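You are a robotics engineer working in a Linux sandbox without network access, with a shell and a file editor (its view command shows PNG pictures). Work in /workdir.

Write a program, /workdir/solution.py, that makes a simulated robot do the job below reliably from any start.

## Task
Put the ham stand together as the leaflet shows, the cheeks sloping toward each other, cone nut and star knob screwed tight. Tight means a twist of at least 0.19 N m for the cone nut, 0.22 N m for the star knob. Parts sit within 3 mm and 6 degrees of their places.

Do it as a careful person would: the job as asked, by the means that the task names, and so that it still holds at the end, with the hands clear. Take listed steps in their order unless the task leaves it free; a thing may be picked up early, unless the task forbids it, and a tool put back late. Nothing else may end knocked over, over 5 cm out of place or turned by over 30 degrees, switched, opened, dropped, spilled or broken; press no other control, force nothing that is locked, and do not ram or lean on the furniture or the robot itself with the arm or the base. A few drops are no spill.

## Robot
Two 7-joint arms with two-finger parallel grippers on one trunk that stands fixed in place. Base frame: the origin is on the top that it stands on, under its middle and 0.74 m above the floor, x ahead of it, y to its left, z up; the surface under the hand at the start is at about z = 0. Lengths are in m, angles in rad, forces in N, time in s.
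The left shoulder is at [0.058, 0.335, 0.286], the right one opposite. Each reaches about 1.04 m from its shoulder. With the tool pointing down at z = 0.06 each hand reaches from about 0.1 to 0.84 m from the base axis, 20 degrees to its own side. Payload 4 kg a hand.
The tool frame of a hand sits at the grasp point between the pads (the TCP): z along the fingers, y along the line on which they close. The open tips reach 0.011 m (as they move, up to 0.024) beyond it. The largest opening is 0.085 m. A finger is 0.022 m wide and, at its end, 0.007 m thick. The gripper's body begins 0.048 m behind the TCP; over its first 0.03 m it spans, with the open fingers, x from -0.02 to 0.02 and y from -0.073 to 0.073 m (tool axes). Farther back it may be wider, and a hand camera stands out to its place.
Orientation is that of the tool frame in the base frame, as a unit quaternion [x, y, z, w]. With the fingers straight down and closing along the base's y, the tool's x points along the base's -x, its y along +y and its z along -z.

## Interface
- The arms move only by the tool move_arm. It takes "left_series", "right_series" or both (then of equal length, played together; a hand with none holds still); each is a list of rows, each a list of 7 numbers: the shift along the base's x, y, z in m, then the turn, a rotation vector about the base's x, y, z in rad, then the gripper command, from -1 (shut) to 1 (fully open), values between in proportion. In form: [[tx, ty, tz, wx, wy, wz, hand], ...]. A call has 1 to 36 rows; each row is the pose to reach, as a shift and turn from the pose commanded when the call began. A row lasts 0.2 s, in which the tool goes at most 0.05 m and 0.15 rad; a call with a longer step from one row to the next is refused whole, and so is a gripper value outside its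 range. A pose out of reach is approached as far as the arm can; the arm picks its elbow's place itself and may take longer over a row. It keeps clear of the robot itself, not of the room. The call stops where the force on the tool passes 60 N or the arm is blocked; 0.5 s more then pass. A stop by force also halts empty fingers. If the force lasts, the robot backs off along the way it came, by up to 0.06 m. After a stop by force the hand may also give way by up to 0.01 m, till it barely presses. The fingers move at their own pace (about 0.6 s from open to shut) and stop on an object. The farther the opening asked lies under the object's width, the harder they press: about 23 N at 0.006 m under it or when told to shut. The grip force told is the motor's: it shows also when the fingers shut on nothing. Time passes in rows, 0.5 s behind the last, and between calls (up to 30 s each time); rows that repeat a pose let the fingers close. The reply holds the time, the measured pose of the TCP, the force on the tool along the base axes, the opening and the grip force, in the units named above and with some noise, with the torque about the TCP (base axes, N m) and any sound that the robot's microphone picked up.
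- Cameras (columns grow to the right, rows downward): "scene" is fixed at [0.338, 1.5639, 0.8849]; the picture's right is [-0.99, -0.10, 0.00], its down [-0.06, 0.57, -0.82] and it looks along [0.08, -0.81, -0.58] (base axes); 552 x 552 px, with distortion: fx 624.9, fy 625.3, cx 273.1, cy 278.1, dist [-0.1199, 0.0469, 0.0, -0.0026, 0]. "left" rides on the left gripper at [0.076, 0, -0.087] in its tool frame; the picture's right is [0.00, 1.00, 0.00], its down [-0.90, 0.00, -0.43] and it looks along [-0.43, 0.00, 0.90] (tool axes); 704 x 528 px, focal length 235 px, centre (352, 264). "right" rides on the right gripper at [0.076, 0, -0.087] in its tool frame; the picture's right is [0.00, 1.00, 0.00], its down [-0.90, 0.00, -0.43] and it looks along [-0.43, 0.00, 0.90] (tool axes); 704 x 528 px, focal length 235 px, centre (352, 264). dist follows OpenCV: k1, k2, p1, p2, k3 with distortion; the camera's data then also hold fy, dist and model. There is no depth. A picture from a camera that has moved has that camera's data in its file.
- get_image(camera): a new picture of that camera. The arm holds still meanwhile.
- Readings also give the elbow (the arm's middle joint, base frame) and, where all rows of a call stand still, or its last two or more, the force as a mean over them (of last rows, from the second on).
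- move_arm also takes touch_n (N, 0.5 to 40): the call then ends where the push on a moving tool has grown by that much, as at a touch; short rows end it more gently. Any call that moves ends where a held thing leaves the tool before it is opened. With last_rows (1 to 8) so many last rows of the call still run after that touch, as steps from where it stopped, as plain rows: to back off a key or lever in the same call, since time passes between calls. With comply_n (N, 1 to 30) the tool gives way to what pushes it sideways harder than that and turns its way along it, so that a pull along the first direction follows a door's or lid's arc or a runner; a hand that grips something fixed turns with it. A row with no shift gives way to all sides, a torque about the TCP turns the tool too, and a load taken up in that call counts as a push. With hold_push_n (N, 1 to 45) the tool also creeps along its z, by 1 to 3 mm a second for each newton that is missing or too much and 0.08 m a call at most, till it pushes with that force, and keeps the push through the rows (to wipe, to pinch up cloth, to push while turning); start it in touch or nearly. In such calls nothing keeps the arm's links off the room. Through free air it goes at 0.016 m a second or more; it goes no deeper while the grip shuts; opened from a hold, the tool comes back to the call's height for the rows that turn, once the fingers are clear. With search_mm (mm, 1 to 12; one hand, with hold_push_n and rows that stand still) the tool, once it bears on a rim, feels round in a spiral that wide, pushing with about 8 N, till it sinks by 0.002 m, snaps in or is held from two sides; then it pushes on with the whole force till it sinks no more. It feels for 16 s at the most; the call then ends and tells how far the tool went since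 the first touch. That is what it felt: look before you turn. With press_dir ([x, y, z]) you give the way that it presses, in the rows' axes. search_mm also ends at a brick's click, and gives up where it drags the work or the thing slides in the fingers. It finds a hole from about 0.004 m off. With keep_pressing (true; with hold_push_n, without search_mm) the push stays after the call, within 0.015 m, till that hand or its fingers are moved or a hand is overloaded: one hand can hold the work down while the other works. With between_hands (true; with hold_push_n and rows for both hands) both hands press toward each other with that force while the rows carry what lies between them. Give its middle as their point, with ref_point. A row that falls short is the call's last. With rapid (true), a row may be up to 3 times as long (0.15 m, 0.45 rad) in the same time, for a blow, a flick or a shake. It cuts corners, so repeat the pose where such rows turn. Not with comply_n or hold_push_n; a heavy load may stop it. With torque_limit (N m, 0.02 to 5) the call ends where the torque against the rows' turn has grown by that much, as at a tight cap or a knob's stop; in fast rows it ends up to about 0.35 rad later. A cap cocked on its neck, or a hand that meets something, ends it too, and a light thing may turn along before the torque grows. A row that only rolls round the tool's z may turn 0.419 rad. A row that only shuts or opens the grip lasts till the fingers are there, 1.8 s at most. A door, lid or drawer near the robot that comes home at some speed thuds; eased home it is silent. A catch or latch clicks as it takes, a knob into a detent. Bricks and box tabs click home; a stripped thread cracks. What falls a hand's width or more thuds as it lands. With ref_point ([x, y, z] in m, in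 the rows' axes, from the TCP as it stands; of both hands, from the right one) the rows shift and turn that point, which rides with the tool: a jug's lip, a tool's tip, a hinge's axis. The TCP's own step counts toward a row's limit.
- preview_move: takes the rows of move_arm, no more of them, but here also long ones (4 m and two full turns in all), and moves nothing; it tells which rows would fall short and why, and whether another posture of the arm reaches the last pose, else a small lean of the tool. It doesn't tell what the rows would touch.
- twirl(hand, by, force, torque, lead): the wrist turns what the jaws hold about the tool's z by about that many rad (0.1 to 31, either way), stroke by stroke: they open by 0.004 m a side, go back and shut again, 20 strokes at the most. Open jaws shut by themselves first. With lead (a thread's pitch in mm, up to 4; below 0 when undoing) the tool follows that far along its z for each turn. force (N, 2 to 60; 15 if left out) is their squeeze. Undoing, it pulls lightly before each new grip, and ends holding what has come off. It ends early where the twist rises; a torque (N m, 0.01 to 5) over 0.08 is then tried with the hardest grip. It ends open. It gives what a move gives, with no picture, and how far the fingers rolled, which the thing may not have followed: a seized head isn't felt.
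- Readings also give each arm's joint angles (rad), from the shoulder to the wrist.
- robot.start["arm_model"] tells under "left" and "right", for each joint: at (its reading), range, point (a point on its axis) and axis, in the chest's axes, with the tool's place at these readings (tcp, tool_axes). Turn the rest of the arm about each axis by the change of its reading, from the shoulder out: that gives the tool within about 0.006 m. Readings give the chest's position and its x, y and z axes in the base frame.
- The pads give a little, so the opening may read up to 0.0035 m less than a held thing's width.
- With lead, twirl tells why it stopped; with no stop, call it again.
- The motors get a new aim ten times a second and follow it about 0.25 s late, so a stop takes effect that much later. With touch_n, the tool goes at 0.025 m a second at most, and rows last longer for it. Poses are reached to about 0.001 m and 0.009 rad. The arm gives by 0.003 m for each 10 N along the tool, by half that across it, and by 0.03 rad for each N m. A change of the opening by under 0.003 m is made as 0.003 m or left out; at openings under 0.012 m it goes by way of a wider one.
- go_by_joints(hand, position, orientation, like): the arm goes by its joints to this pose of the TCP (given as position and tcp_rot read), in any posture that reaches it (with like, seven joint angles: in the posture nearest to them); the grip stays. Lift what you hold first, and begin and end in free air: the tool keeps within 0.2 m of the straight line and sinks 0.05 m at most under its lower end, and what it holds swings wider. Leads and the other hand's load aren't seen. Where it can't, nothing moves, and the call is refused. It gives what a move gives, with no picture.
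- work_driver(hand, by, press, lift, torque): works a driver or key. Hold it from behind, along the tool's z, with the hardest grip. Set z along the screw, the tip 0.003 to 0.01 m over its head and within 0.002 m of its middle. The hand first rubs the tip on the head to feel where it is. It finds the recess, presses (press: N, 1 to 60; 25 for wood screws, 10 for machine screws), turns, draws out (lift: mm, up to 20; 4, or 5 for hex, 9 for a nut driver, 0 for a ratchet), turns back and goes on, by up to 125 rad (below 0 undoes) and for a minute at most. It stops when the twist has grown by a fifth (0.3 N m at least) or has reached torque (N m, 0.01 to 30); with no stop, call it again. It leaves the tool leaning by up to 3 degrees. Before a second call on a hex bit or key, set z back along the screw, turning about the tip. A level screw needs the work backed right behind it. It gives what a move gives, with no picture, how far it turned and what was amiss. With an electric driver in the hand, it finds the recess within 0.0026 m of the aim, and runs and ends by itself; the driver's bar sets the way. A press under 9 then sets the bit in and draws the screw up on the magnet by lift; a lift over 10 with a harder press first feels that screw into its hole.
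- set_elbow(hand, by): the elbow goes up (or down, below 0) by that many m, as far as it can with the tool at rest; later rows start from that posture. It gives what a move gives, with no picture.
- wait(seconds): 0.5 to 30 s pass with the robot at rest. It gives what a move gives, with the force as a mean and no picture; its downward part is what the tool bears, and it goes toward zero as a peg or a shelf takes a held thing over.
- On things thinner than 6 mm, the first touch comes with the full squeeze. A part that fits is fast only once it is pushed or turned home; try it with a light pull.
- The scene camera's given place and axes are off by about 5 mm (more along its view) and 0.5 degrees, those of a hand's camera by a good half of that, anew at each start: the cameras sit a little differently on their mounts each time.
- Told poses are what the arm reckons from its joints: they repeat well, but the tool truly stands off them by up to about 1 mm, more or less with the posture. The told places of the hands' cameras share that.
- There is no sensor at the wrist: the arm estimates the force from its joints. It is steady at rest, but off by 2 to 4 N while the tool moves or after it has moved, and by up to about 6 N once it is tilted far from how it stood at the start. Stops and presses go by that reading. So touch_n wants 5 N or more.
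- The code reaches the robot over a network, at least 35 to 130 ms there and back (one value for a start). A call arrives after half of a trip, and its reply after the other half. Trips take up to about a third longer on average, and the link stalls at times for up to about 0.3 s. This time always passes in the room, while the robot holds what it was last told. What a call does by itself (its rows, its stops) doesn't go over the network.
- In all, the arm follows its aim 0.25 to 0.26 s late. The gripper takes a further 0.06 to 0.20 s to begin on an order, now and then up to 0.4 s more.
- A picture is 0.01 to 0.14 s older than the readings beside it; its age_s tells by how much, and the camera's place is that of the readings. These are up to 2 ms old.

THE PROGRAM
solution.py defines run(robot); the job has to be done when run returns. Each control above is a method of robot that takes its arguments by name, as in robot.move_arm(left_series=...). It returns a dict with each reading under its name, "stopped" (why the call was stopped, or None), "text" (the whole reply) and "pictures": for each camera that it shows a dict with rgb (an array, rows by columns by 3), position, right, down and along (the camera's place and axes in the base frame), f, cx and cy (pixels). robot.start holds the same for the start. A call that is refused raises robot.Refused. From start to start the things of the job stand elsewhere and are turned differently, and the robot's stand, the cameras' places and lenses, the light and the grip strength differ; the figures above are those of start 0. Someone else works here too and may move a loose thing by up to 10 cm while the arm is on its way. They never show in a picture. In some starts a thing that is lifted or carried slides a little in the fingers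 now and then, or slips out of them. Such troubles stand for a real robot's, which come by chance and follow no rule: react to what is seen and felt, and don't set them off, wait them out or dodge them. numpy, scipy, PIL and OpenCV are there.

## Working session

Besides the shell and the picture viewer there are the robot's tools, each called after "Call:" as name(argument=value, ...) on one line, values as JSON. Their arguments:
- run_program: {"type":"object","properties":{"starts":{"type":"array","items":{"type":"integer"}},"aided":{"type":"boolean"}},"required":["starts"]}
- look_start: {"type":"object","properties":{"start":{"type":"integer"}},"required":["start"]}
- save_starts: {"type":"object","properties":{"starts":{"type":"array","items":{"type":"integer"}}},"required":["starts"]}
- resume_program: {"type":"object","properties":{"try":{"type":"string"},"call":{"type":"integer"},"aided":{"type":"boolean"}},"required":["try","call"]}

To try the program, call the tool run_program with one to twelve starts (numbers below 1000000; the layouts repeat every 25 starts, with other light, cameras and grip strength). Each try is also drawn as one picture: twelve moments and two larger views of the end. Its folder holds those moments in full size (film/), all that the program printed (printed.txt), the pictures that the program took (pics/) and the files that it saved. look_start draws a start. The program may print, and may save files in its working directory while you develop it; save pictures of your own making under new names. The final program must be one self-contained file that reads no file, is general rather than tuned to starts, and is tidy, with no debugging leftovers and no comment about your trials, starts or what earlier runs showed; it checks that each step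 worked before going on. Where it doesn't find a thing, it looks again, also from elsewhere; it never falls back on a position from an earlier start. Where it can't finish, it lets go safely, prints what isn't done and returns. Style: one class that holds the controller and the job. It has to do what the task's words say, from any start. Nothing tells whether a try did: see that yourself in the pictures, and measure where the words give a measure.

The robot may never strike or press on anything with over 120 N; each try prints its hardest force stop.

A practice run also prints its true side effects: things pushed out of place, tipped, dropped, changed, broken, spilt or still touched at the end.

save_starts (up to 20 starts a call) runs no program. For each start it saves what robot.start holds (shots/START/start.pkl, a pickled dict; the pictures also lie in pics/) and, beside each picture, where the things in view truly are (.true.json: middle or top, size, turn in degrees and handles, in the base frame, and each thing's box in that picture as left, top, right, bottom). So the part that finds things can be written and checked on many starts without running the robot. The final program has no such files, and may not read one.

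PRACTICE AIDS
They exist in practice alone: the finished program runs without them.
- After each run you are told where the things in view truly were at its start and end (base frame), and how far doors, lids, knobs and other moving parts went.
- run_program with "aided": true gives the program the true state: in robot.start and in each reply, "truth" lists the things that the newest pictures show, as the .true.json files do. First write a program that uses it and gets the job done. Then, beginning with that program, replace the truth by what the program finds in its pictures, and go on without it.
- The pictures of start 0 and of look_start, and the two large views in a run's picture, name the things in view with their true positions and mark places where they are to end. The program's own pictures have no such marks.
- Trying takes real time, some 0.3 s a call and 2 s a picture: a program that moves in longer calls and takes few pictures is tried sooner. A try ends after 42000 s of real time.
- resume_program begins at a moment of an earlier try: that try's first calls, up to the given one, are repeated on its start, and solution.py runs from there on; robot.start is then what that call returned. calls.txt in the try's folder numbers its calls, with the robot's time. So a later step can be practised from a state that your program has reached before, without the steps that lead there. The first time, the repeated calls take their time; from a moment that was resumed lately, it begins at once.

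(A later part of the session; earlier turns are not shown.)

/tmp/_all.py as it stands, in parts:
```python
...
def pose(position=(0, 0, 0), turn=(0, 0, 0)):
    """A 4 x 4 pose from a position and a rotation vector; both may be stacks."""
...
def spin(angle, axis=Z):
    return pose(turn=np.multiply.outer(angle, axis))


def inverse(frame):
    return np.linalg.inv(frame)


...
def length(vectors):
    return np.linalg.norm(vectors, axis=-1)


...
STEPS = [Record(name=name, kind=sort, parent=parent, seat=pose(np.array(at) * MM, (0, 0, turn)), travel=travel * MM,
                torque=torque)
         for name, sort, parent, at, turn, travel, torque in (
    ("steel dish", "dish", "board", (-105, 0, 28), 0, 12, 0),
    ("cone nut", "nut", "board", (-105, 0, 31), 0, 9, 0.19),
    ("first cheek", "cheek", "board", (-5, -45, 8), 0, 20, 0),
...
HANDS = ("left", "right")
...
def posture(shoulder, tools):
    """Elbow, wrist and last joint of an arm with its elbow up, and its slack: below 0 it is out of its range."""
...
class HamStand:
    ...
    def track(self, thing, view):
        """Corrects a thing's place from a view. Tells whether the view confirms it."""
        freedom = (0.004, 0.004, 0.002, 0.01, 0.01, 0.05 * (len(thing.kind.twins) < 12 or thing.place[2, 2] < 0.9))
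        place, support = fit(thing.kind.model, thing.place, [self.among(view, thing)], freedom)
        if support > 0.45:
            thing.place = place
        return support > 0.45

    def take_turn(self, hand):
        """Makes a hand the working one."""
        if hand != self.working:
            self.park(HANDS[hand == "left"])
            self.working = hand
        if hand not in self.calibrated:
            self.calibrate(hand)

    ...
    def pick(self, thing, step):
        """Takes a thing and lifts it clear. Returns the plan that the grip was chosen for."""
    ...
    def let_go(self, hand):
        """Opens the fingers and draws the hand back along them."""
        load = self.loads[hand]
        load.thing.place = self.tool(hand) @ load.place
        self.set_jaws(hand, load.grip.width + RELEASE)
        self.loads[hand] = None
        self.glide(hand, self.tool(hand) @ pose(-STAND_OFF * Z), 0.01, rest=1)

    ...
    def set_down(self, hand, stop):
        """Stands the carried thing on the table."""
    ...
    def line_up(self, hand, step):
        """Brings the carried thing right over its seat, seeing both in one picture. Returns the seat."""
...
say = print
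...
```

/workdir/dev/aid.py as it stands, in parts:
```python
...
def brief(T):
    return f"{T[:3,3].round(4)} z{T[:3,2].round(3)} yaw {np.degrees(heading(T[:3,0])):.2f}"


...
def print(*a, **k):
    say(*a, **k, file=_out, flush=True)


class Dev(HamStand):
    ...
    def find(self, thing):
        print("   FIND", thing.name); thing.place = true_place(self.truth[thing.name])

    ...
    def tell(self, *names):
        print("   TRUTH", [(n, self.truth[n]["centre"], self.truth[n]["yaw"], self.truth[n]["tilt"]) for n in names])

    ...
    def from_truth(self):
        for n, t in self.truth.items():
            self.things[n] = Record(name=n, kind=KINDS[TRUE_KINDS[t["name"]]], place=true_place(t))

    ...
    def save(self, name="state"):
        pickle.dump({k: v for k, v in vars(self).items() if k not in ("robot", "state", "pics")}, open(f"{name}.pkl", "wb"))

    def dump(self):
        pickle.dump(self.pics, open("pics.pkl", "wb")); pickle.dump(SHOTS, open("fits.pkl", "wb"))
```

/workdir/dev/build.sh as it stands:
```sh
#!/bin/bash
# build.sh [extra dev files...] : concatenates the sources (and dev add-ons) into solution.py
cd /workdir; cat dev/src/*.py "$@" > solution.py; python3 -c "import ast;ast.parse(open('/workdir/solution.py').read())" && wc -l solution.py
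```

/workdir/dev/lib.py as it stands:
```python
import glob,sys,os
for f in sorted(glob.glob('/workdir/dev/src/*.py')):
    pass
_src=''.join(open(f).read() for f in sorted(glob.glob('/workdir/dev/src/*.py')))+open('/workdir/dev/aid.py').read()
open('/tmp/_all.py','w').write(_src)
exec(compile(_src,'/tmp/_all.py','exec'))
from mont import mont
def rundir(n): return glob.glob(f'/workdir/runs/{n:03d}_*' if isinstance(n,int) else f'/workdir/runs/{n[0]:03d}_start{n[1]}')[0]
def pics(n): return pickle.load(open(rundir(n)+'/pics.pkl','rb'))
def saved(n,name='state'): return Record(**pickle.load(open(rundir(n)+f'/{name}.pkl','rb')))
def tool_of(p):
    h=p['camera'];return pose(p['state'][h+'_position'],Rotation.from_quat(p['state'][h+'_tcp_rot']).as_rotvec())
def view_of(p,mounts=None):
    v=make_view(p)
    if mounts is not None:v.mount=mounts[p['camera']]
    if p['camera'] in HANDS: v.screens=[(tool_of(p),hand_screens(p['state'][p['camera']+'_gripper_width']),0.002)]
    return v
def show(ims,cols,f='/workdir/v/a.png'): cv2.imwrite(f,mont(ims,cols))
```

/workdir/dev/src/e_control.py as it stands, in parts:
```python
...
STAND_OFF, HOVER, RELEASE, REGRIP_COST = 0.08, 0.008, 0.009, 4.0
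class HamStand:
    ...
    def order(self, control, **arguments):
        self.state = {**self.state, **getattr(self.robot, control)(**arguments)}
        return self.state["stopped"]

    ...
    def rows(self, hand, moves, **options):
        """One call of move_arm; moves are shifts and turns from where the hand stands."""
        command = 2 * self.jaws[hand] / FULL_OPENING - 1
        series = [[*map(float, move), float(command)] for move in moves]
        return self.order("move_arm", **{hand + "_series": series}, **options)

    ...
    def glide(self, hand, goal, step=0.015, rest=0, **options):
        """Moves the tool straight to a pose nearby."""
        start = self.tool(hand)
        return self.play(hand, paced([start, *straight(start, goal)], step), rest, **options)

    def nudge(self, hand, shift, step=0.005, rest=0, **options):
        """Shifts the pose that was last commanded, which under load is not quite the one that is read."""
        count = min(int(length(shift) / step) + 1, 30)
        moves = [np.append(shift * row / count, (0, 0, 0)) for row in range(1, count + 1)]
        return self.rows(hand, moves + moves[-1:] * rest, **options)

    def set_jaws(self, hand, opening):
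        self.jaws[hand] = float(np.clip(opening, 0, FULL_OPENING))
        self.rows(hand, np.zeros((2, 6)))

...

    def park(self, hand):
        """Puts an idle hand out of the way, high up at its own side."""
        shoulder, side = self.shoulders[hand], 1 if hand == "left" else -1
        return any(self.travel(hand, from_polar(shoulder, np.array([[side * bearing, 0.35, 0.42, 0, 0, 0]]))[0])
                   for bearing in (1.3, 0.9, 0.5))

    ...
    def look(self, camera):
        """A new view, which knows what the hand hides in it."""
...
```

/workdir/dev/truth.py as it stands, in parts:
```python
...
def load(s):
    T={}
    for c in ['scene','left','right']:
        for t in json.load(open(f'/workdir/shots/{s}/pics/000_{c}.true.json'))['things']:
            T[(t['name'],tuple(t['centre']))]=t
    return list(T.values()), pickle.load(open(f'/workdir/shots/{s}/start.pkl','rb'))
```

```bash
cd /workdir && ls runs | tail -30 && head -c 3000 runs/017_start72/log.txt && head -20 runs/017_start72/calls.txt && cat dev/truth.py dev/mont.py dev/lay.py
```

```text
003_start24
004_start4
005_start4
006_start0
007_start0
008_start0
009_start6
010_start6
011_start4
012_start4
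013_start4
014_start9
015_start12
017_start50
017_start53
017_start57
017_start61
017_start65
017_start69
017_start72
017_start74
  [5] travel left True [0.1537 0.6672 0.42  ] z[ 0. -0. -1.] yaw 74.48 [-0.456, 0.101, 0.969, 1.429, -0.082, 1.655, 0.112] slack 1.32 cpu 7.4
  [6] travel right False [ 0.2799 -0.5043  0.3899] z[-0.209 -0.209 -0.955] yaw -150.67 [-0.422, 0.433, -0.595, 1.599, 0.255, 1.189, 2.916] slack 1.41 cpu 1.3
  [10] move_arm {} t 20.4 [0.4222, -0.3355, 0.3175] F [-0.2, 0.1, 0.4] T [-0.04, 0.24, 0.02] w 0.0851 0.0 right hand out of reach, approached as far as the arm can: row 4 (row 4: joint 6, 7 at its end (1 is at the shoulder); short by 0.018 m and 0.035 rad)
  [12] move_arm {} t 21.9 [0.4215, -0.3377, 0.3176] F [-0.3, -0.1, 0.1] T [0.22, -0.06, -0.03] w 0.0851 0.0 right hand out of reach, approached as far as the arm can: row 1 (row 1: joint 6, 7 at its end (1 is at the shoulder); short by 0.01 m and 0.017 rad)
  [14] move_arm {} t 23.5 [0.4199, -0.3394, 0.3189] F [0.8, -0.8, 0.4] T [0.21, 0.1, -0.02] w 0.0851 0.1 right hand out of reach, approached as far as the arm can: row 1 (row 1: joint 6, 7 at its end (1 is at the shoulder); short by 0.01 m and 0.017 rad)
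  [16] move_arm {} t 25.1 [0.4184, -0.3417, 0.3184] F [-0.4, -1.7, 0.2] T [0.04, 0.01, -0.2] w 0.0851 0.1 right hand out of reach, approached as far as the arm can: row 1 (row 1: joint 6, 7 at its end (1 is at the shoulder); short by 0.01 m and 0.017 rad)
  [16] travel right False [ 0.331  -0.5554  0.3899] z[-0.209 -0.209 -0.955] yaw -119.33 [-0.791, 1.196, -2.244, 1.627, 0.962, 2.056, 3.058] slack 1.45 cpu 7.6
  [18] move_arm {} t 26.9 [0.4117, -0.3507, 0.3215] F [0.3, 0.5, 1.4] T [-0.13, 0.07, -0.17] w 0.0851 0.1 right hand out of reach, approached as far as the arm can: row 2 (row 2: joint 6, 7 at its end (1 is at the shoulder); short by 0.026 m and 0.035 rad)
  [20] move_arm {} t 28.8 [0.4048, -0.3588, 0.3233] F [1.3, -1.2, 0.2] T [0.15, 0.34, -0.01] w 0.0851 0.0 right hand out of reach, approached as far as the arm can: row 2 (row 2: joint 6, 7 at its end (1 is at the shoulder); short by 0.025 m and 0.035 rad)
  [22] move_arm {} t 30.4 [0.4015, -0.3635, 0.3244] F [0.4, -0.9, -0.1] T [0.07, 0.03, -0.03] w 0.0851 0.1 right hand out of reach, approached as far as the arm can: row 1 (row 1: joint 6, 7 at its end (1 is at the shoulder); short by 0.007 m and 0.017 rad)
  [24] move_arm {} t 32.0 [0.3973, -0.3677, 0.3254] F [0.1, -0.3, 0.2] T [0.18, -0.01, -0.09] w 0.0851 0.1 right hand out of reach, approached as far as the arm can: row 1 (row 1: joint 6, 7 at its end (1 is at the shoulder); short by 0.007 m and 0.017 rad)
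  [24] travel right False [ 0.2498 -0.5223  0.3858] z[-0.    -0.296 -0.955] yaw -121.15 [-0.881, 1.145, -2.258, 1.688, 0.932, 2.053, 3.054] slack 1.41 cpu 4.4
  [26] move_arm {} t 33.8 [0.3957, -0.3673, 0.3244] F [-0.2, -1.6, 1.3] T [0.13, 0.08, -0.09] w 0.0851 0.1 right hand out of reach, approached as far as the arm can: row 2 (row 2: joint 6, 7 at its end (1 is at the shoulder); short by 0.006 m and 0.105 rad)
  [28] move_arm {} t 35.6 [0.3944, -0.3662, 0.3242] F [0.8, -0.4, 0.1 3.4 s move_arm
2 6.7 s move_arm
3 8.1 s set_elbow
4 11.4 s move_arm
5 12.4 s move_arm
6 13.8 s set_elbow
7 15.2 s set_elbow
8 18.2 s move_arm
9 19.0 s set_elbow
10 20.4 s move_arm
11 21.2 s set_elbow
12 21.9 s move_arm
13 22.8 s set_elbow
14 23.5 s move_arm
15 24.4 s set_elbow
16 25.1 s move_arm
17 25.9 s set_elbow
18 26.9 s move_arm
19 27.8 s set_elbow
20 28.8 s move_arm
import json,pickle,numpy as np
def load(s):
    T={}
    for c in ['scene','left','right']:
        for t in json.load(open(f'/workdir/shots/{s}/pics/000_{c}.true.json'))['things']:
            T[(t['name'],tuple(t['centre']))]=t
    return list(T.values()), pickle.load(open(f'/workdir/shots/{s}/start.pkl','rb'))
import sys,cv2,numpy as np
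def mont(ims,cols,w=None):
    if w: ims=[cv2.resize(i,(w,int(i.shape[0]*w/i.shape[1])),interpolation=cv2.INTER_AREA) for i in ims]
    h=max(i.shape[0] for i in ims);W=max(i.shape[1] for i in ims)
    rows=(len(ims)+cols-1)//cols
    o=np.zeros((rows*h,cols*W,3),np.uint8)
    for k,i in enumerate(ims):
        o[k//cols*h:k//cols*h+i.shape[0],k%cols*W:k%cols*W+i.shape[1]]=i
    return o
if __name__=='__main__':
    out=sys.argv[1];cols=int(sys.argv[2]);w=int(sys.argv[3])
    ims=[]
    for f in sys.argv[4:]:
        i=cv2.imread(f); 
        if w: i=cv2.resize(i,(w,int(i.shape[0]*w/i.shape[1])),interpolation=cv2.INTER_AREA if w<i.shape[1] else cv2.INTER_CUBIC)
        cv2.putText(i,f[-28:],(3,14),0,0.45,(0,255,255),1); ims.append(i)
    cv2.imwrite(out,mont(ims,cols))
import numpy as np,cv2
from truth import load
from mont import mont
ims=[]
for s in range(25):
    T,st=load(s)
    im=np.full((300,380,3),255,np.uint8);k=270
    def P(p):return (int(190-p[1]*k*0.85),int(270-p[0]*k*0.85))
    for y in(.33,-.33): cv2.circle(im,P((.06,y)),9,(0,0,0),-1);cv2.circle(im,P((.06,y)),int(.73*k*.85),(200,200,200),1)
    for h in('left','right'): cv2.drawMarker(im,P(st[h+'_position']),(0,0,255))
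    for t in T:
        c=np.array(t['centre'][:2]);sz=t['size'];a=np.radians(t.get('yaw',0) or 0)
        R=np.array([[np.cos(a),-np.sin(a)],[np.sin(a),np.cos(a)]])
        pts=[P(c+R@(np.array([i*sz[0],j*sz[1]])/2)) for i,j in((1,1),(1,-1),(-1,-1),(-1,1))]
        cv2.polylines(im,[np.array(pts)],True,(255,0,0),1)
        n=t['name'].split()[-1]
        if n in('nut','knob','post','dish','rest','arm','cheek'):cv2.putText(im,n[0] if n!='rest' else 'h',(P(c)[0]+4,P(c)[1]-4),0,.4,(0,120,0),1)
        if n=='board':cv2.circle(im,P(c+R@(-.105,0)),3,(0,0,255),-1)
    cv2.putText(im,str(s),(3,16),0,.6,(0,0,0),2);ims.append(im)
print(T[0])
cv2.imwrite('v/a.png',mont(ims,5))
```

View /workdir/start0/pics/000_scene.png

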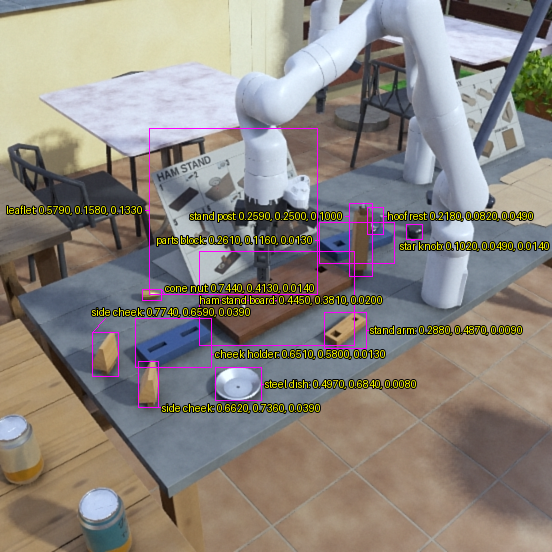

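```bash
cd /workdir && rm -f v/a.png && cd dev && python3 -c "
import os;os.chdir('/workdir');import sys;sys.path.insert(0,'dev');exec(open('dev/lay.py').read())" && cd .. && python3 - <<'E'
import sys;sys.path.insert(0,'dev')
from lib import *
from truth import load
for s in range(25):
    T,st=load(s)
    sh={h:np.array(st["chest position"])+np.array(st["arm_model"][h]["point"][0])*(1,1,0) for h in HANDS}
    o=[]
    for h in HANDS:
        t=pose(st[h+'_position'],Rotation.from_quat(st[h+'_tcp_rot']).as_rotvec())
        a=posture(sh[h],t)
        o.append(f"{np.round(st[h+'_position'],2)} q{np.round(st[h+'_joint angles'],1)} roll {a.roll:.2f} de {length(a.elbow-st[h+'_elbow']):.2f}")
    say(s,*o)
E
```

```text
{'name': 'ham stand board', 'centre': [0.317, 0.442, 0.02], 'size': [0.35, 0.15, 0.04], 'yaw': -133.0, 'tilt': 0, 'foot_top_z': [0.0, 0.04], 'box': [544, 0, 704, 284]}
0 [0.45 0.6  0.25] q[-0.4  0.4  0.3  1.5 -0.1  1.2 -2.4] roll -2.53 de 0.03 [0.38 0.01 0.35] q[ 0.8  0.4  0.   1.3 -0.   1.5  2.3] roll -2.32 de 0.00
1 [ 0.45 -0.08  0.26] q[ 0.9  0.7  0.1  1.1 -0.1  1.4  2.4] roll 2.33 de 0.01 [ 0.45 -0.56  0.34] q[-0.1  0.4  0.7  1.4 -0.2  1.5 -2.4] roll 2.60 de 0.06
2 [ 0.54 -0.02  0.28] q[ 0.6  0.7 -0.1  0.8  0.1  1.6  2.5] roll 2.51 de 0.02 [ 0.47 -0.41  0.35] q[ 0.6  0.4  1.3  1.5 -0.4  1.5 -2.5] roll 2.95 de 0.12
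3 [0.54 0.08 0.33] q[ 0.3  0.6 -0.5  1.   0.3  1.6  2.5] roll 2.66 de 0.06 [ 0.31 -0.21  0.28] q[ 1.6 -0.2  1.1  2.   0.1  1.2  2.5] roll -2.70 de 0.06
4 [ 0.38 -0.02  0.25] q[ 0.9  0.4  0.1  1.5 -0.   1.2  2.3] roll 2.30 de 0.00 [ 0.42 -0.46  0.29] q[ 0.4  0.3  1.   1.7 -0.3  1.3 -2.5] roll 2.79 de 0.08
5 [ 0.54 -0.09  0.27] q[ 0.8  0.9  0.1  0.6 -0.1  1.6  2.5] roll 2.42 de 0.01 [ 0.43 -0.46  0.27] q[ 0.5  0.3  1.1  1.7 -0.3  1.3 -2.4] roll 2.81 de 0.10
6 [ 0.54 -0.04  0.31] q[ 0.7  0.8  0.   0.7 -0.   1.7  2.5] roll 2.49 de 0.01 [ 0.4  -0.49  0.32] q[ 0.3  0.2  0.9  1.7 -0.2  1.4 -2.5] roll 2.70 de 0.05
7 [0.46 0.04 0.26] q[ 0.5  0.5 -0.2  1.4  0.1  1.3  2.5] roll 2.52 de 0.03 [ 0.43 -0.33  0.31] q[-0.9  0.6 -1.6  1.6  0.6  1.5  2.4] roll -3.13 de 0.22
8 [ 0.38 -0.03  0.27] q[ 0.7  0.4 -0.2  1.4  0.1  1.3  2.2] roll 2.30 de 0.03 [ 0.42 -0.4   0.34] q[ 0.9  0.4  1.6  1.6 -0.4  1.5 -2.4] roll 2.94 de 0.15
9 [ 0.37 -0.06  0.27] q[ 0.9  0.5  0.   1.4 -0.   1.3  2.3] roll 2.25 de 0.00 [ 0.38 -0.58  0.32] q[-0.4  0.2  0.3  1.6 -0.1  1.4 -2.4] roll 2.49 de 0.02
10 [ 0.54 -0.08  0.31] q[ 0.7  0.9  0.1  0.5 -0.1  1.8  2.5] roll 2.43 de 0.00 [ 0.43 -0.46  0.31] q[ 0.5  0.3  1.1  1.6 -0.3  1.4 -2.5] roll 2.81 de 0.09
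11 [0.38 0.   0.28] q[ 0.8  0.4 -0.   1.5  0.   1.3  2.3] roll 2.34 de 0.01 [ 0.47 -0.59  0.25] q[-0.3  0.5  0.5  1.4 -0.2  1.3 -2.4] roll 2.58 de 0.05
12 [ 0.38 -0.02  0.35] q[ 0.9  0.4  0.2  1.3 -0.1  1.5  2.4] roll 2.31 de 0.01 [ 0.46 -0.55  0.35] q[ 0.   0.4  0.8  1.3 -0.3  1.5 -2.4] roll 2.64 de 0.08
13 [ 0.38 -0.    0.35] q[ 0.7  0.4 -0.1  1.3  0.   1.5  2.3] roll 2.33 de 0.02 [ 0.43 -0.45  0.34] q[ 0.6  0.3  1.2  1.6 -0.3  1.5 -2.5] roll 2.83 de 0.10
14 [ 0.38 -0.01  0.25] q[ 0.9  0.4  0.1  1.5 -0.   1.2  2.3] roll 2.32 de 0.00 [ 0.45 -0.6   0.26] q[-0.4  0.4  0.4  1.5 -0.2  1.3 -2.4] roll 2.53 de 0.04
15 [ 0.54 -0.01  0.34] q[ 0.5  0.7 -0.2  0.7  0.1  1.7  2.5] roll 2.53 de 0.02 [ 0.43 -0.58  0.3 ] q[-0.3  0.4  0.4  1.5 -0.1  1.3 -2.4] roll 2.54 de 0.04
16 [0.54 0.06 0.32] q[ 0.3  0.6 -0.4  1.   0.2  1.6  2.5] roll 2.64 de 0.05 [ 0.47 -0.28  0.27] q[-0.7  0.7 -1.5  1.6  0.7  1.5  2.3] roll -3.01 de 0.22
17 [ 0.54 -0.03  0.32] q[ 0.6  0.8  0.   0.7 -0.   1.7  2.5] roll 2.50 de 0.01 [ 0.41 -0.53  0.35] q[-0.2  0.2  0.5  1.5 -0.1  1.5 -2.5] roll 2.62 de 0.03
18 [0.54 0.02 0.34] q[ 0.5  0.7 -0.2  0.8  0.1  1.7  2.5] roll 2.58 de 0.03 [ 0.36 -0.29  0.35] q[ 2.  -0.5  1.2  1.8  0.5  1.6  2.3] roll -2.99 de 0.22
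19 [ 0.54 -0.01  0.31] q[ 0.5  0.7 -0.3  0.8  0.2  1.6  2.4] roll 2.53 de 0.04 [ 0.48 -0.53  0.28] q[ 0.   0.4  0.7  1.5 -0.3  1.3 -2.4] roll 2.69 de 0.07
20 [ 0.54 -0.04  0.33] q[ 0.6  0.8 -0.   0.6  0.   1.8  2.5] roll 2.48 de 0.01 [ 0.38 -0.5   0.31] q[ 0.1  0.1  0.6  1.7 -0.1  1.3 -2.5] roll 2.66 de 0.03
21 [ 0.54 -0.07  0.31] q[ 0.7  0.8  0.   0.6 -0.   1.7  2.5] roll 2.45 de 0.00 [ 0.41 -0.52  0.31] q[-0.1  0.2  0.5  1.6 -0.1  1.3 -2.5] roll 2.64 de 0.03
22 [ 0.38 -0.03  0.34] q[ 0.9  0.4  0.1  1.2 -0.   1.5  2.3] roll 2.29 de 0.00 [ 0.5  -0.34  0.24] q[-0.5  0.5 -0.8  1.6  0.4  1.2  2.8] roll 3.13 de 0.10
23 [ 0.37 -0.05  0.25] q[ 0.8  0.5 -0.1  1.4  0.1  1.2  2.2] roll 2.27 de 0.02 [ 0.45 -0.61  0.26] q[-0.4  0.4  0.3  1.5 -0.1  1.3 -2.4] roll 2.52 de 0.03
24 [0.37 0.44 0.35] q[ 0.   0.   0.4  1.7 -0.   1.4 -2.8] roll -2.81 de 0.00 [0.38 0.02 0.27] q[ 0.8  0.4 -0.   1.5  0.   1.3  2.3] roll -2.31 de 0.01
```

View /workdir/v/a.png

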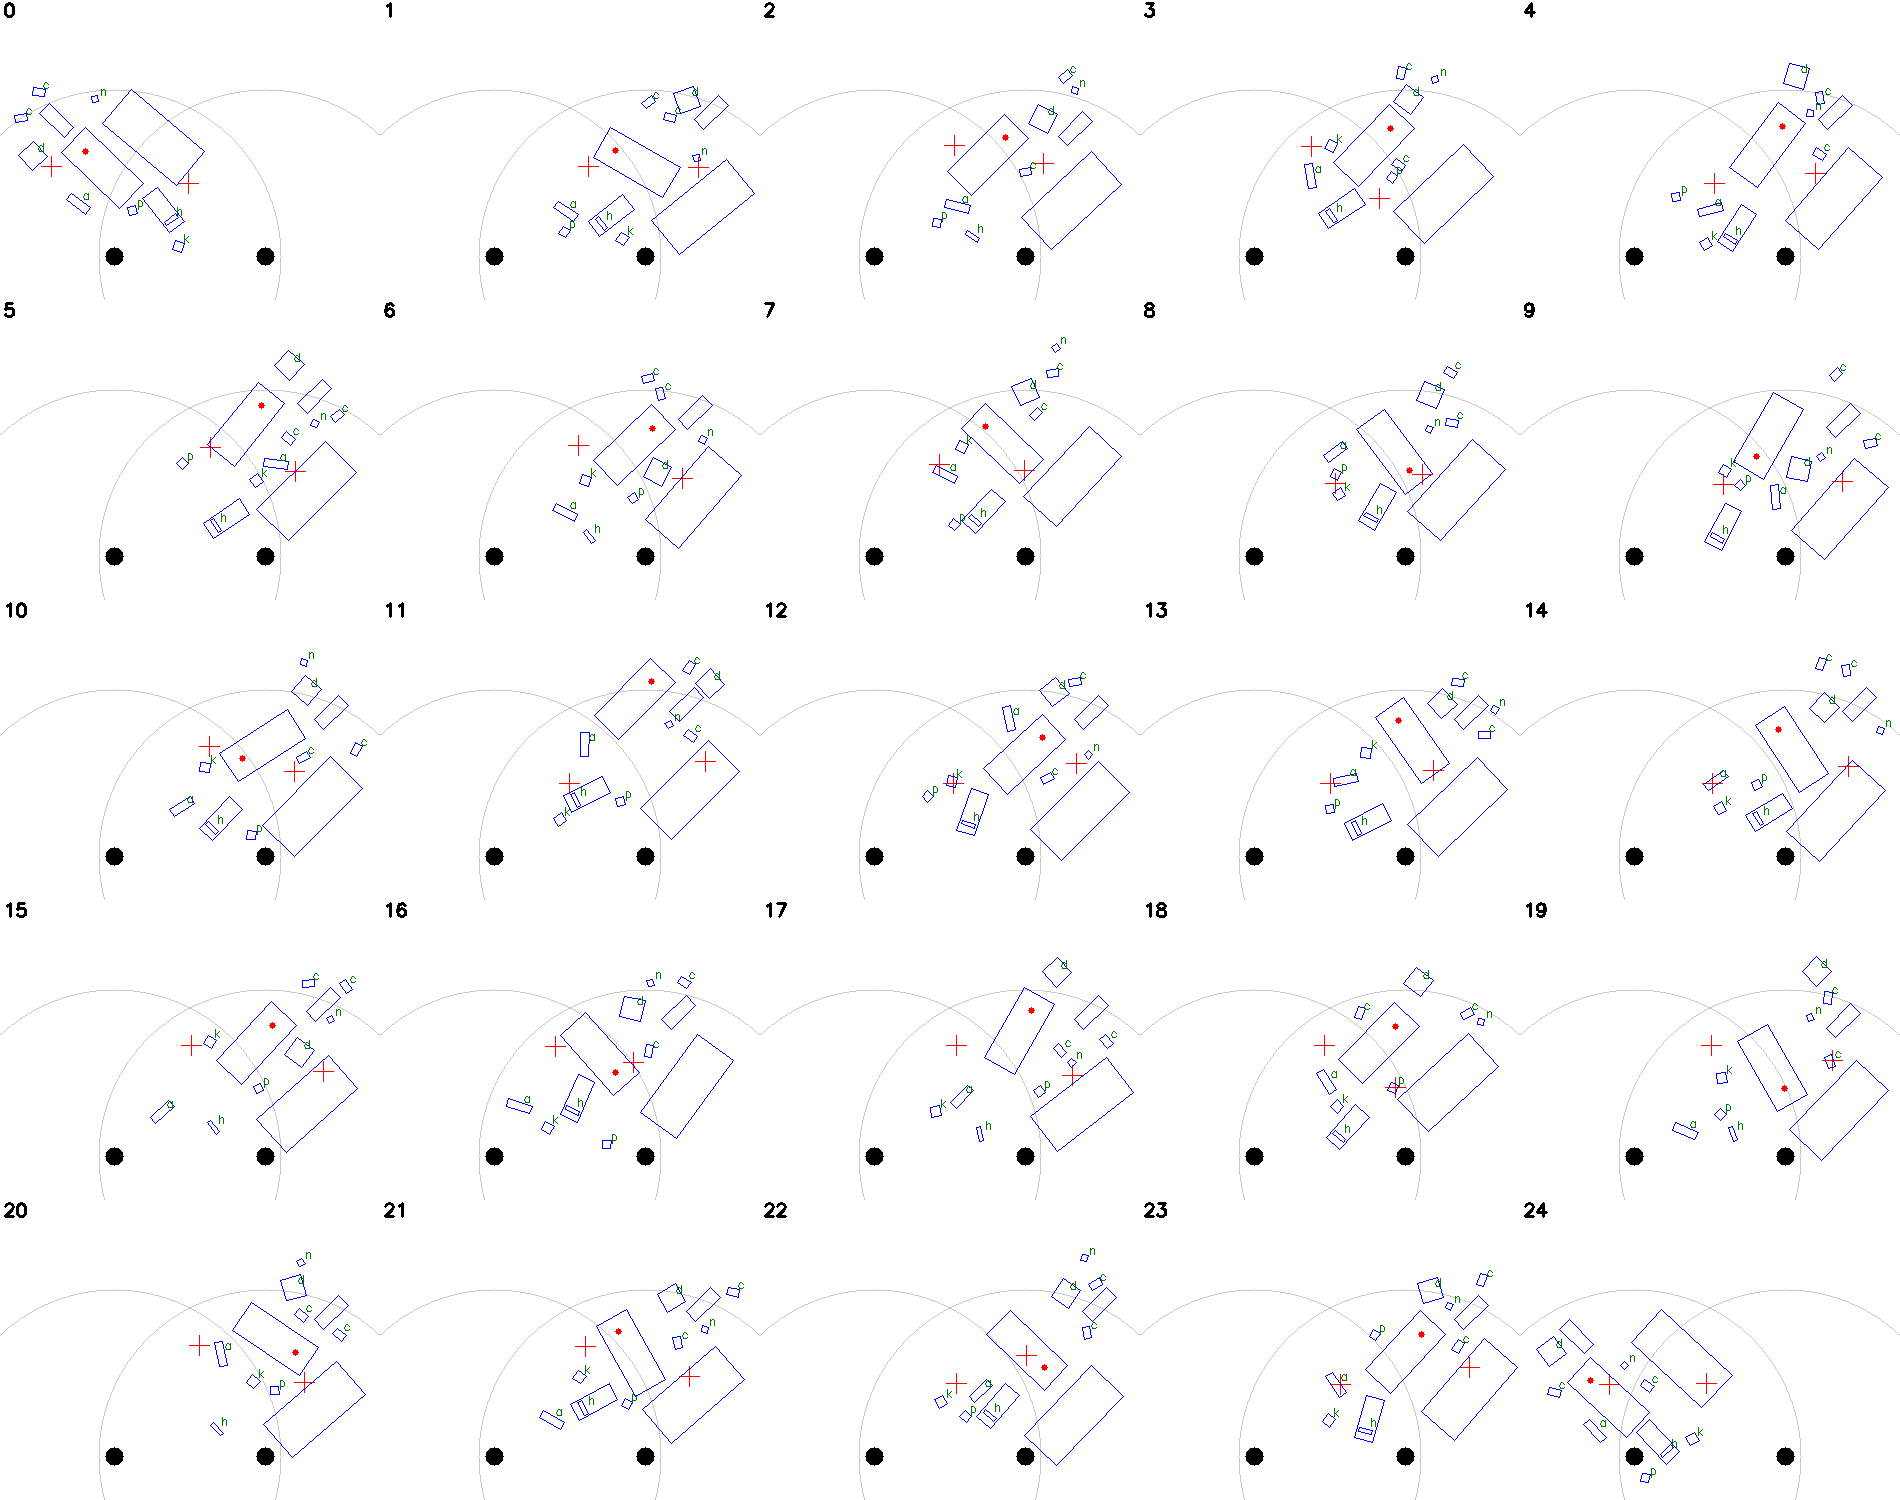

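```bash
cd /workdir && python3 - <<'E'
p='dev/src/e_control.py';s=open(p).read()
s=s.replace('''    def park(self, hand):''','''    def wake(self, hand):
        """Lifts a hand from where it starts, and rolls its wrist away from the end of its range."""
        tool = self.tool(hand)
        self.glide(hand, pose(max(0.36 - tool[2, 3], 0) * Z) @ tool, 0.03)
        roll = self.state[hand + "_joint angles"][6] * (1 if hand == "left" else -1)
        self.glide(hand, self.tool(hand) @ spin(roll.__class__(np.clip(roll, -1.5, 1.5)) - roll), 0.04)

    def park(self, hand):'''.replace('roll.__class__(np.clip(roll, -1.5, 1.5))','np.clip(roll, -1.5, 1.5)'))
open(p,'w').write(s)
E
cat > dev/x1.py <<'E'


def run(robot):
    j = Dev(robot); Dev.trace = True
    try:
        j.from_truth()
        for h in HANDS: j.wake(h); print(h, j.state[h + "_joint angles"])
        j.unseen = []
        hand = "left" if j.things["board"].place[1, 3] > 0 else "right"
        j.take_turn(hand); j.from_truth()
        for step, n in zip(STEPS, ["dish", "nut", "cheek0", "cheek1", "post", "arm", "knob", "hoof"]):
          t = j.things[n]; print("=====", n, j.calls); j.save(n)
          for attempt in range(3):
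           try:
            while True:
                p = j.pick(t, step); j.tell(n); hand = p.hand
                if p.stop is None: break
                j.set_down(hand, p.stop); j.track(t, j.look(hand)); j.tell(n)
            seat = j.line_up(hand, step); j.tell(n, step.parent)
            def depth(): d = inverse(seat) @ j.tool(hand) @ j.loads[hand].place; print("depth", brief(d)); return d[2, 3]
            j.nudge(hand, -(step.travel + HOVER + 0.003) * Z, 0.002, touch_n=6)
            d = depth()
            if step.torque:
                j.look(hand); j.tell(n)
                j.set_jaws(hand, j.loads[hand].grip.width + .009); j.look(hand); j.tell(n)
                for k in range(4):
                    j.order("twirl", hand=hand, by=12, lead=1.0, force=20, torque=0.28)
                    txt = j.state["text"]
                    j.look(hand); j.tell(n, "board"); depth()
                    if "twist" in txt: break
            elif n != "dish":
                if d > step.travel - .003:
                    j.rows(hand, np.zeros((4, 6)), hold_push_n=12, search_mm=3, press_dir=[0, 0, -1]); depth()
                j.rows(hand, np.zeros((10, 6)), hold_push_n=30, press_dir=[0, 0, -1]); depth()
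                j.look(hand); j.tell(n)
                j.nudge(hand, .006 * Z, rest=2, touch_n=20); depth()
            j.let_go(hand); t.place = seat
            j.track(t, j.look(hand)); j.tell(n, "board"); print("RESULT", brief(inverse(seat) @ t.place))
            break
           except RuntimeError as e:
            print("TROUBLE", e); say(n, e)
            j.loads = {h: None for h in HANDS}; j.set_jaws(j.working, .06); j.look(j.working); j.look("scene"); j.tell(n); j.find(t)
    finally:
        j.dump()
E
dev/build.sh dev/aid.py dev/x1.py
```

```text
1100 solution.py
```

Call:
run_program(starts=[4,13,21], aided=true)

```text
start 4: the program ran to its end; ended at 800 s after 345 calls; force stops 0; side effects: none; picture: runs/018_start4/film.png
truly, at the start (base frame, m): ham stand board middle [0.543, -0.251, 0.02], turned 143.0 degrees; stand post middle [0.319, 0.148, 0.1], turned 98.0 degrees; stand arm middle [0.263, -0.002, 0.009], turned 106.0 degrees; hoof rest middle [0.136, -0.088, 0.049], turned 147.0 degrees; side cheek middle [0.504, -0.477, 0.039], turned 56.0 degrees; side cheek middle [0.749, -0.48, 0.039], turned -171.0 degrees; steel dish middle [0.845, -0.377, 0.008], turned -105.0 degrees; cone nut middle [0.684, -0.436, 0.014], turned 178.0 degrees; star knob middle [0.114, 0.017, 0.014], turned -59.0 degrees; leaflet middle [0.31, -0.539, 0.133], turned 139.0 degrees; parts block middle [0.182, -0.118, 0.013], turned 147.0 degrees; cheek holder middle [0.686, -0.545, 0.013], turned 135.0 degrees
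truly, at the end (base frame, m): ham stand board middle [0.542, -0.251, 0.02], turned 143.0 degrees; stand post middle [0.433, -0.172, 0.106], turned 53.0 degrees; stand arm middle [0.411, -0.201, 0.187], turned 52.0 degrees; hoof rest middle [0.389, -0.229, 0.218], turned -128.0 degrees; side cheek middle [0.573, -0.219, 0.047], turned -37.0 degrees; side cheek middle [0.52, -0.29, 0.047], turned 143.0 degrees; steel dish middle [0.627, -0.314, 0.036], turned -111.0 degrees; cone nut middle [0.377, 0.026, 0.014], turned 61.0 degrees; star knob middle [0.432, -0.174, 0.21], turned -22.0 degrees; leaflet middle [0.31, -0.539, 0.133], turned 139.0 degrees; parts block middle [0.182, -0.118, 0.013], turned 147.0 degrees
nut the thing has left the fingers
nut the cone nut doesn't stay where it was seen
nut the cone nut doesn't stay where it was seen
arm the thing has left the fingers

start 13: the program ran to its end; ended at 951 s after 370 calls; force stops 0; side effects: none; picture: runs/018_start13/film.png
truly, at the start (base frame, m): ham stand board middle [0.564, -0.358, 0.02], turned -145.0 degrees; stand post middle [0.265, 0.001, 0.1], turned 95.0 degrees; stand arm middle [0.393, -0.069, 0.009], turned 102.0 degrees; hoof rest middle [0.183, -0.115, 0.049], turned 117.0 degrees; side cheek middle [0.817, -0.557, 0.039], turned -98.0 degrees; side cheek middle [0.588, -0.673, 0.039], turned -92.0 degrees; steel dish middle [0.725, -0.489, 0.008], turned 133.0 degrees; cone nut middle [0.698, -0.718, 0.014], turned 148.0 degrees; star knob middle [0.51, -0.157, 0.014], turned -3.0 degrees; leaflet middle [0.274, -0.557, 0.133], turned 134.0 degrees; parts block middle [0.209, -0.164, 0.013], turned 117.0 degrees; cheek holder middle [0.686, -0.615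, 0.013], turned 135.0 degrees
truly, at the end (base frame, m): ham stand board middle [0.562, -0.36, 0.02], turned -146.0 degrees; stand post middle [0.45, -0.436, 0.106], turned 35.0 degrees; stand arm middle [0.357, -0.524, 0.051], turned -160.0 degrees; hoof rest middle [0.398, -0.505, 0.016], turned 100.0 degrees; side cheek middle [0.541, -0.321, 0.047], turned 34.0 degrees; side cheek middle [0.59, -0.393, 0.047], turned -146.0 degrees; steel dish middle [0.649, -0.301, 0.036], turned 79.0 degrees; cone nut middle [0.648, -0.301, 0.051], turned 33.0 degrees; star knob middle [0.45, -0.436, 0.21], turned -26.0 degrees; leaflet middle [0.273, -0.558, 0.133], turned 134.0 degrees; cheek holder middle [0.686, -0.615, 0.013], turned 135.0 degrees; parts block middle [0.209, -0.164, 0.013], turned 117.0 degrees
dish the thing has left the fingers
cheek0 the thing has left the fingers
arm the post isn't where it was
arm the post isn't where it was
arm no hand can take the stand arm to its place
knob the grip missed the star knob
hoof the arm isn't where it was
hoof no hand can take the hoof rest to its place
hoof no hand can take the hoof rest to its place

start 21: the program ran to its end; ended at 755 s after 404 calls; force stops 0; side effects: none; picture: runs/018_start21/film.png
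truly, at the start (base frame, m): ham stand board middle [0.51, -0.264, 0.02], turned -151.0 degrees; stand post middle [0.287, -0.248, 0.1], turned 151.0 degrees; stand arm middle [0.218, 0.08, 0.009], turned 60.0 degrees; hoof rest middle [0.27, -0.057, 0.049], turned 118.0 degrees; side cheek middle [0.555, -0.469, 0.039], turned -169.0 degrees; side cheek middle [0.775, -0.711, 0.039], turned -103.0 degrees; steel dish middle [0.75, -0.442, 0.008], turned -60.0 degrees; cone nut middle [0.613, -0.588, 0.014], turned 165.0 degrees; star knob middle [0.405, -0.041, 0.014], turned -37.0 degrees; leaflet middle [0.328, -0.537, 0.133], turned 131.0 degrees; parts block middle [0.296, -0.105, 0.013], turned 118.0 degrees; cheek holder middle [0.721, -0.58, 0.013], turned 135.0 degrees
truly, at the end (base frame, m): 
nut the thing has left the fingers
nut the thing has left the fingers
cheek0 the thing has left the fingers
cheek1 the second cheek can't be carried to its place
cheek1 the second cheek can't be carried to its place
cheek1 the second cheek can't be carried to its place
arm the post isn't where it was
arm the post isn't where it was
arm no hand can take the stand arm to its place
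knob the post isn't where it was
knob the star knob doesn't stay where it was seen
knob the star knob doesn't stay where it was seen
hoof the thing has left the fingers
hoof the arm isn't where it was
hoof the hoof rest doesn't stay where it was seen
```

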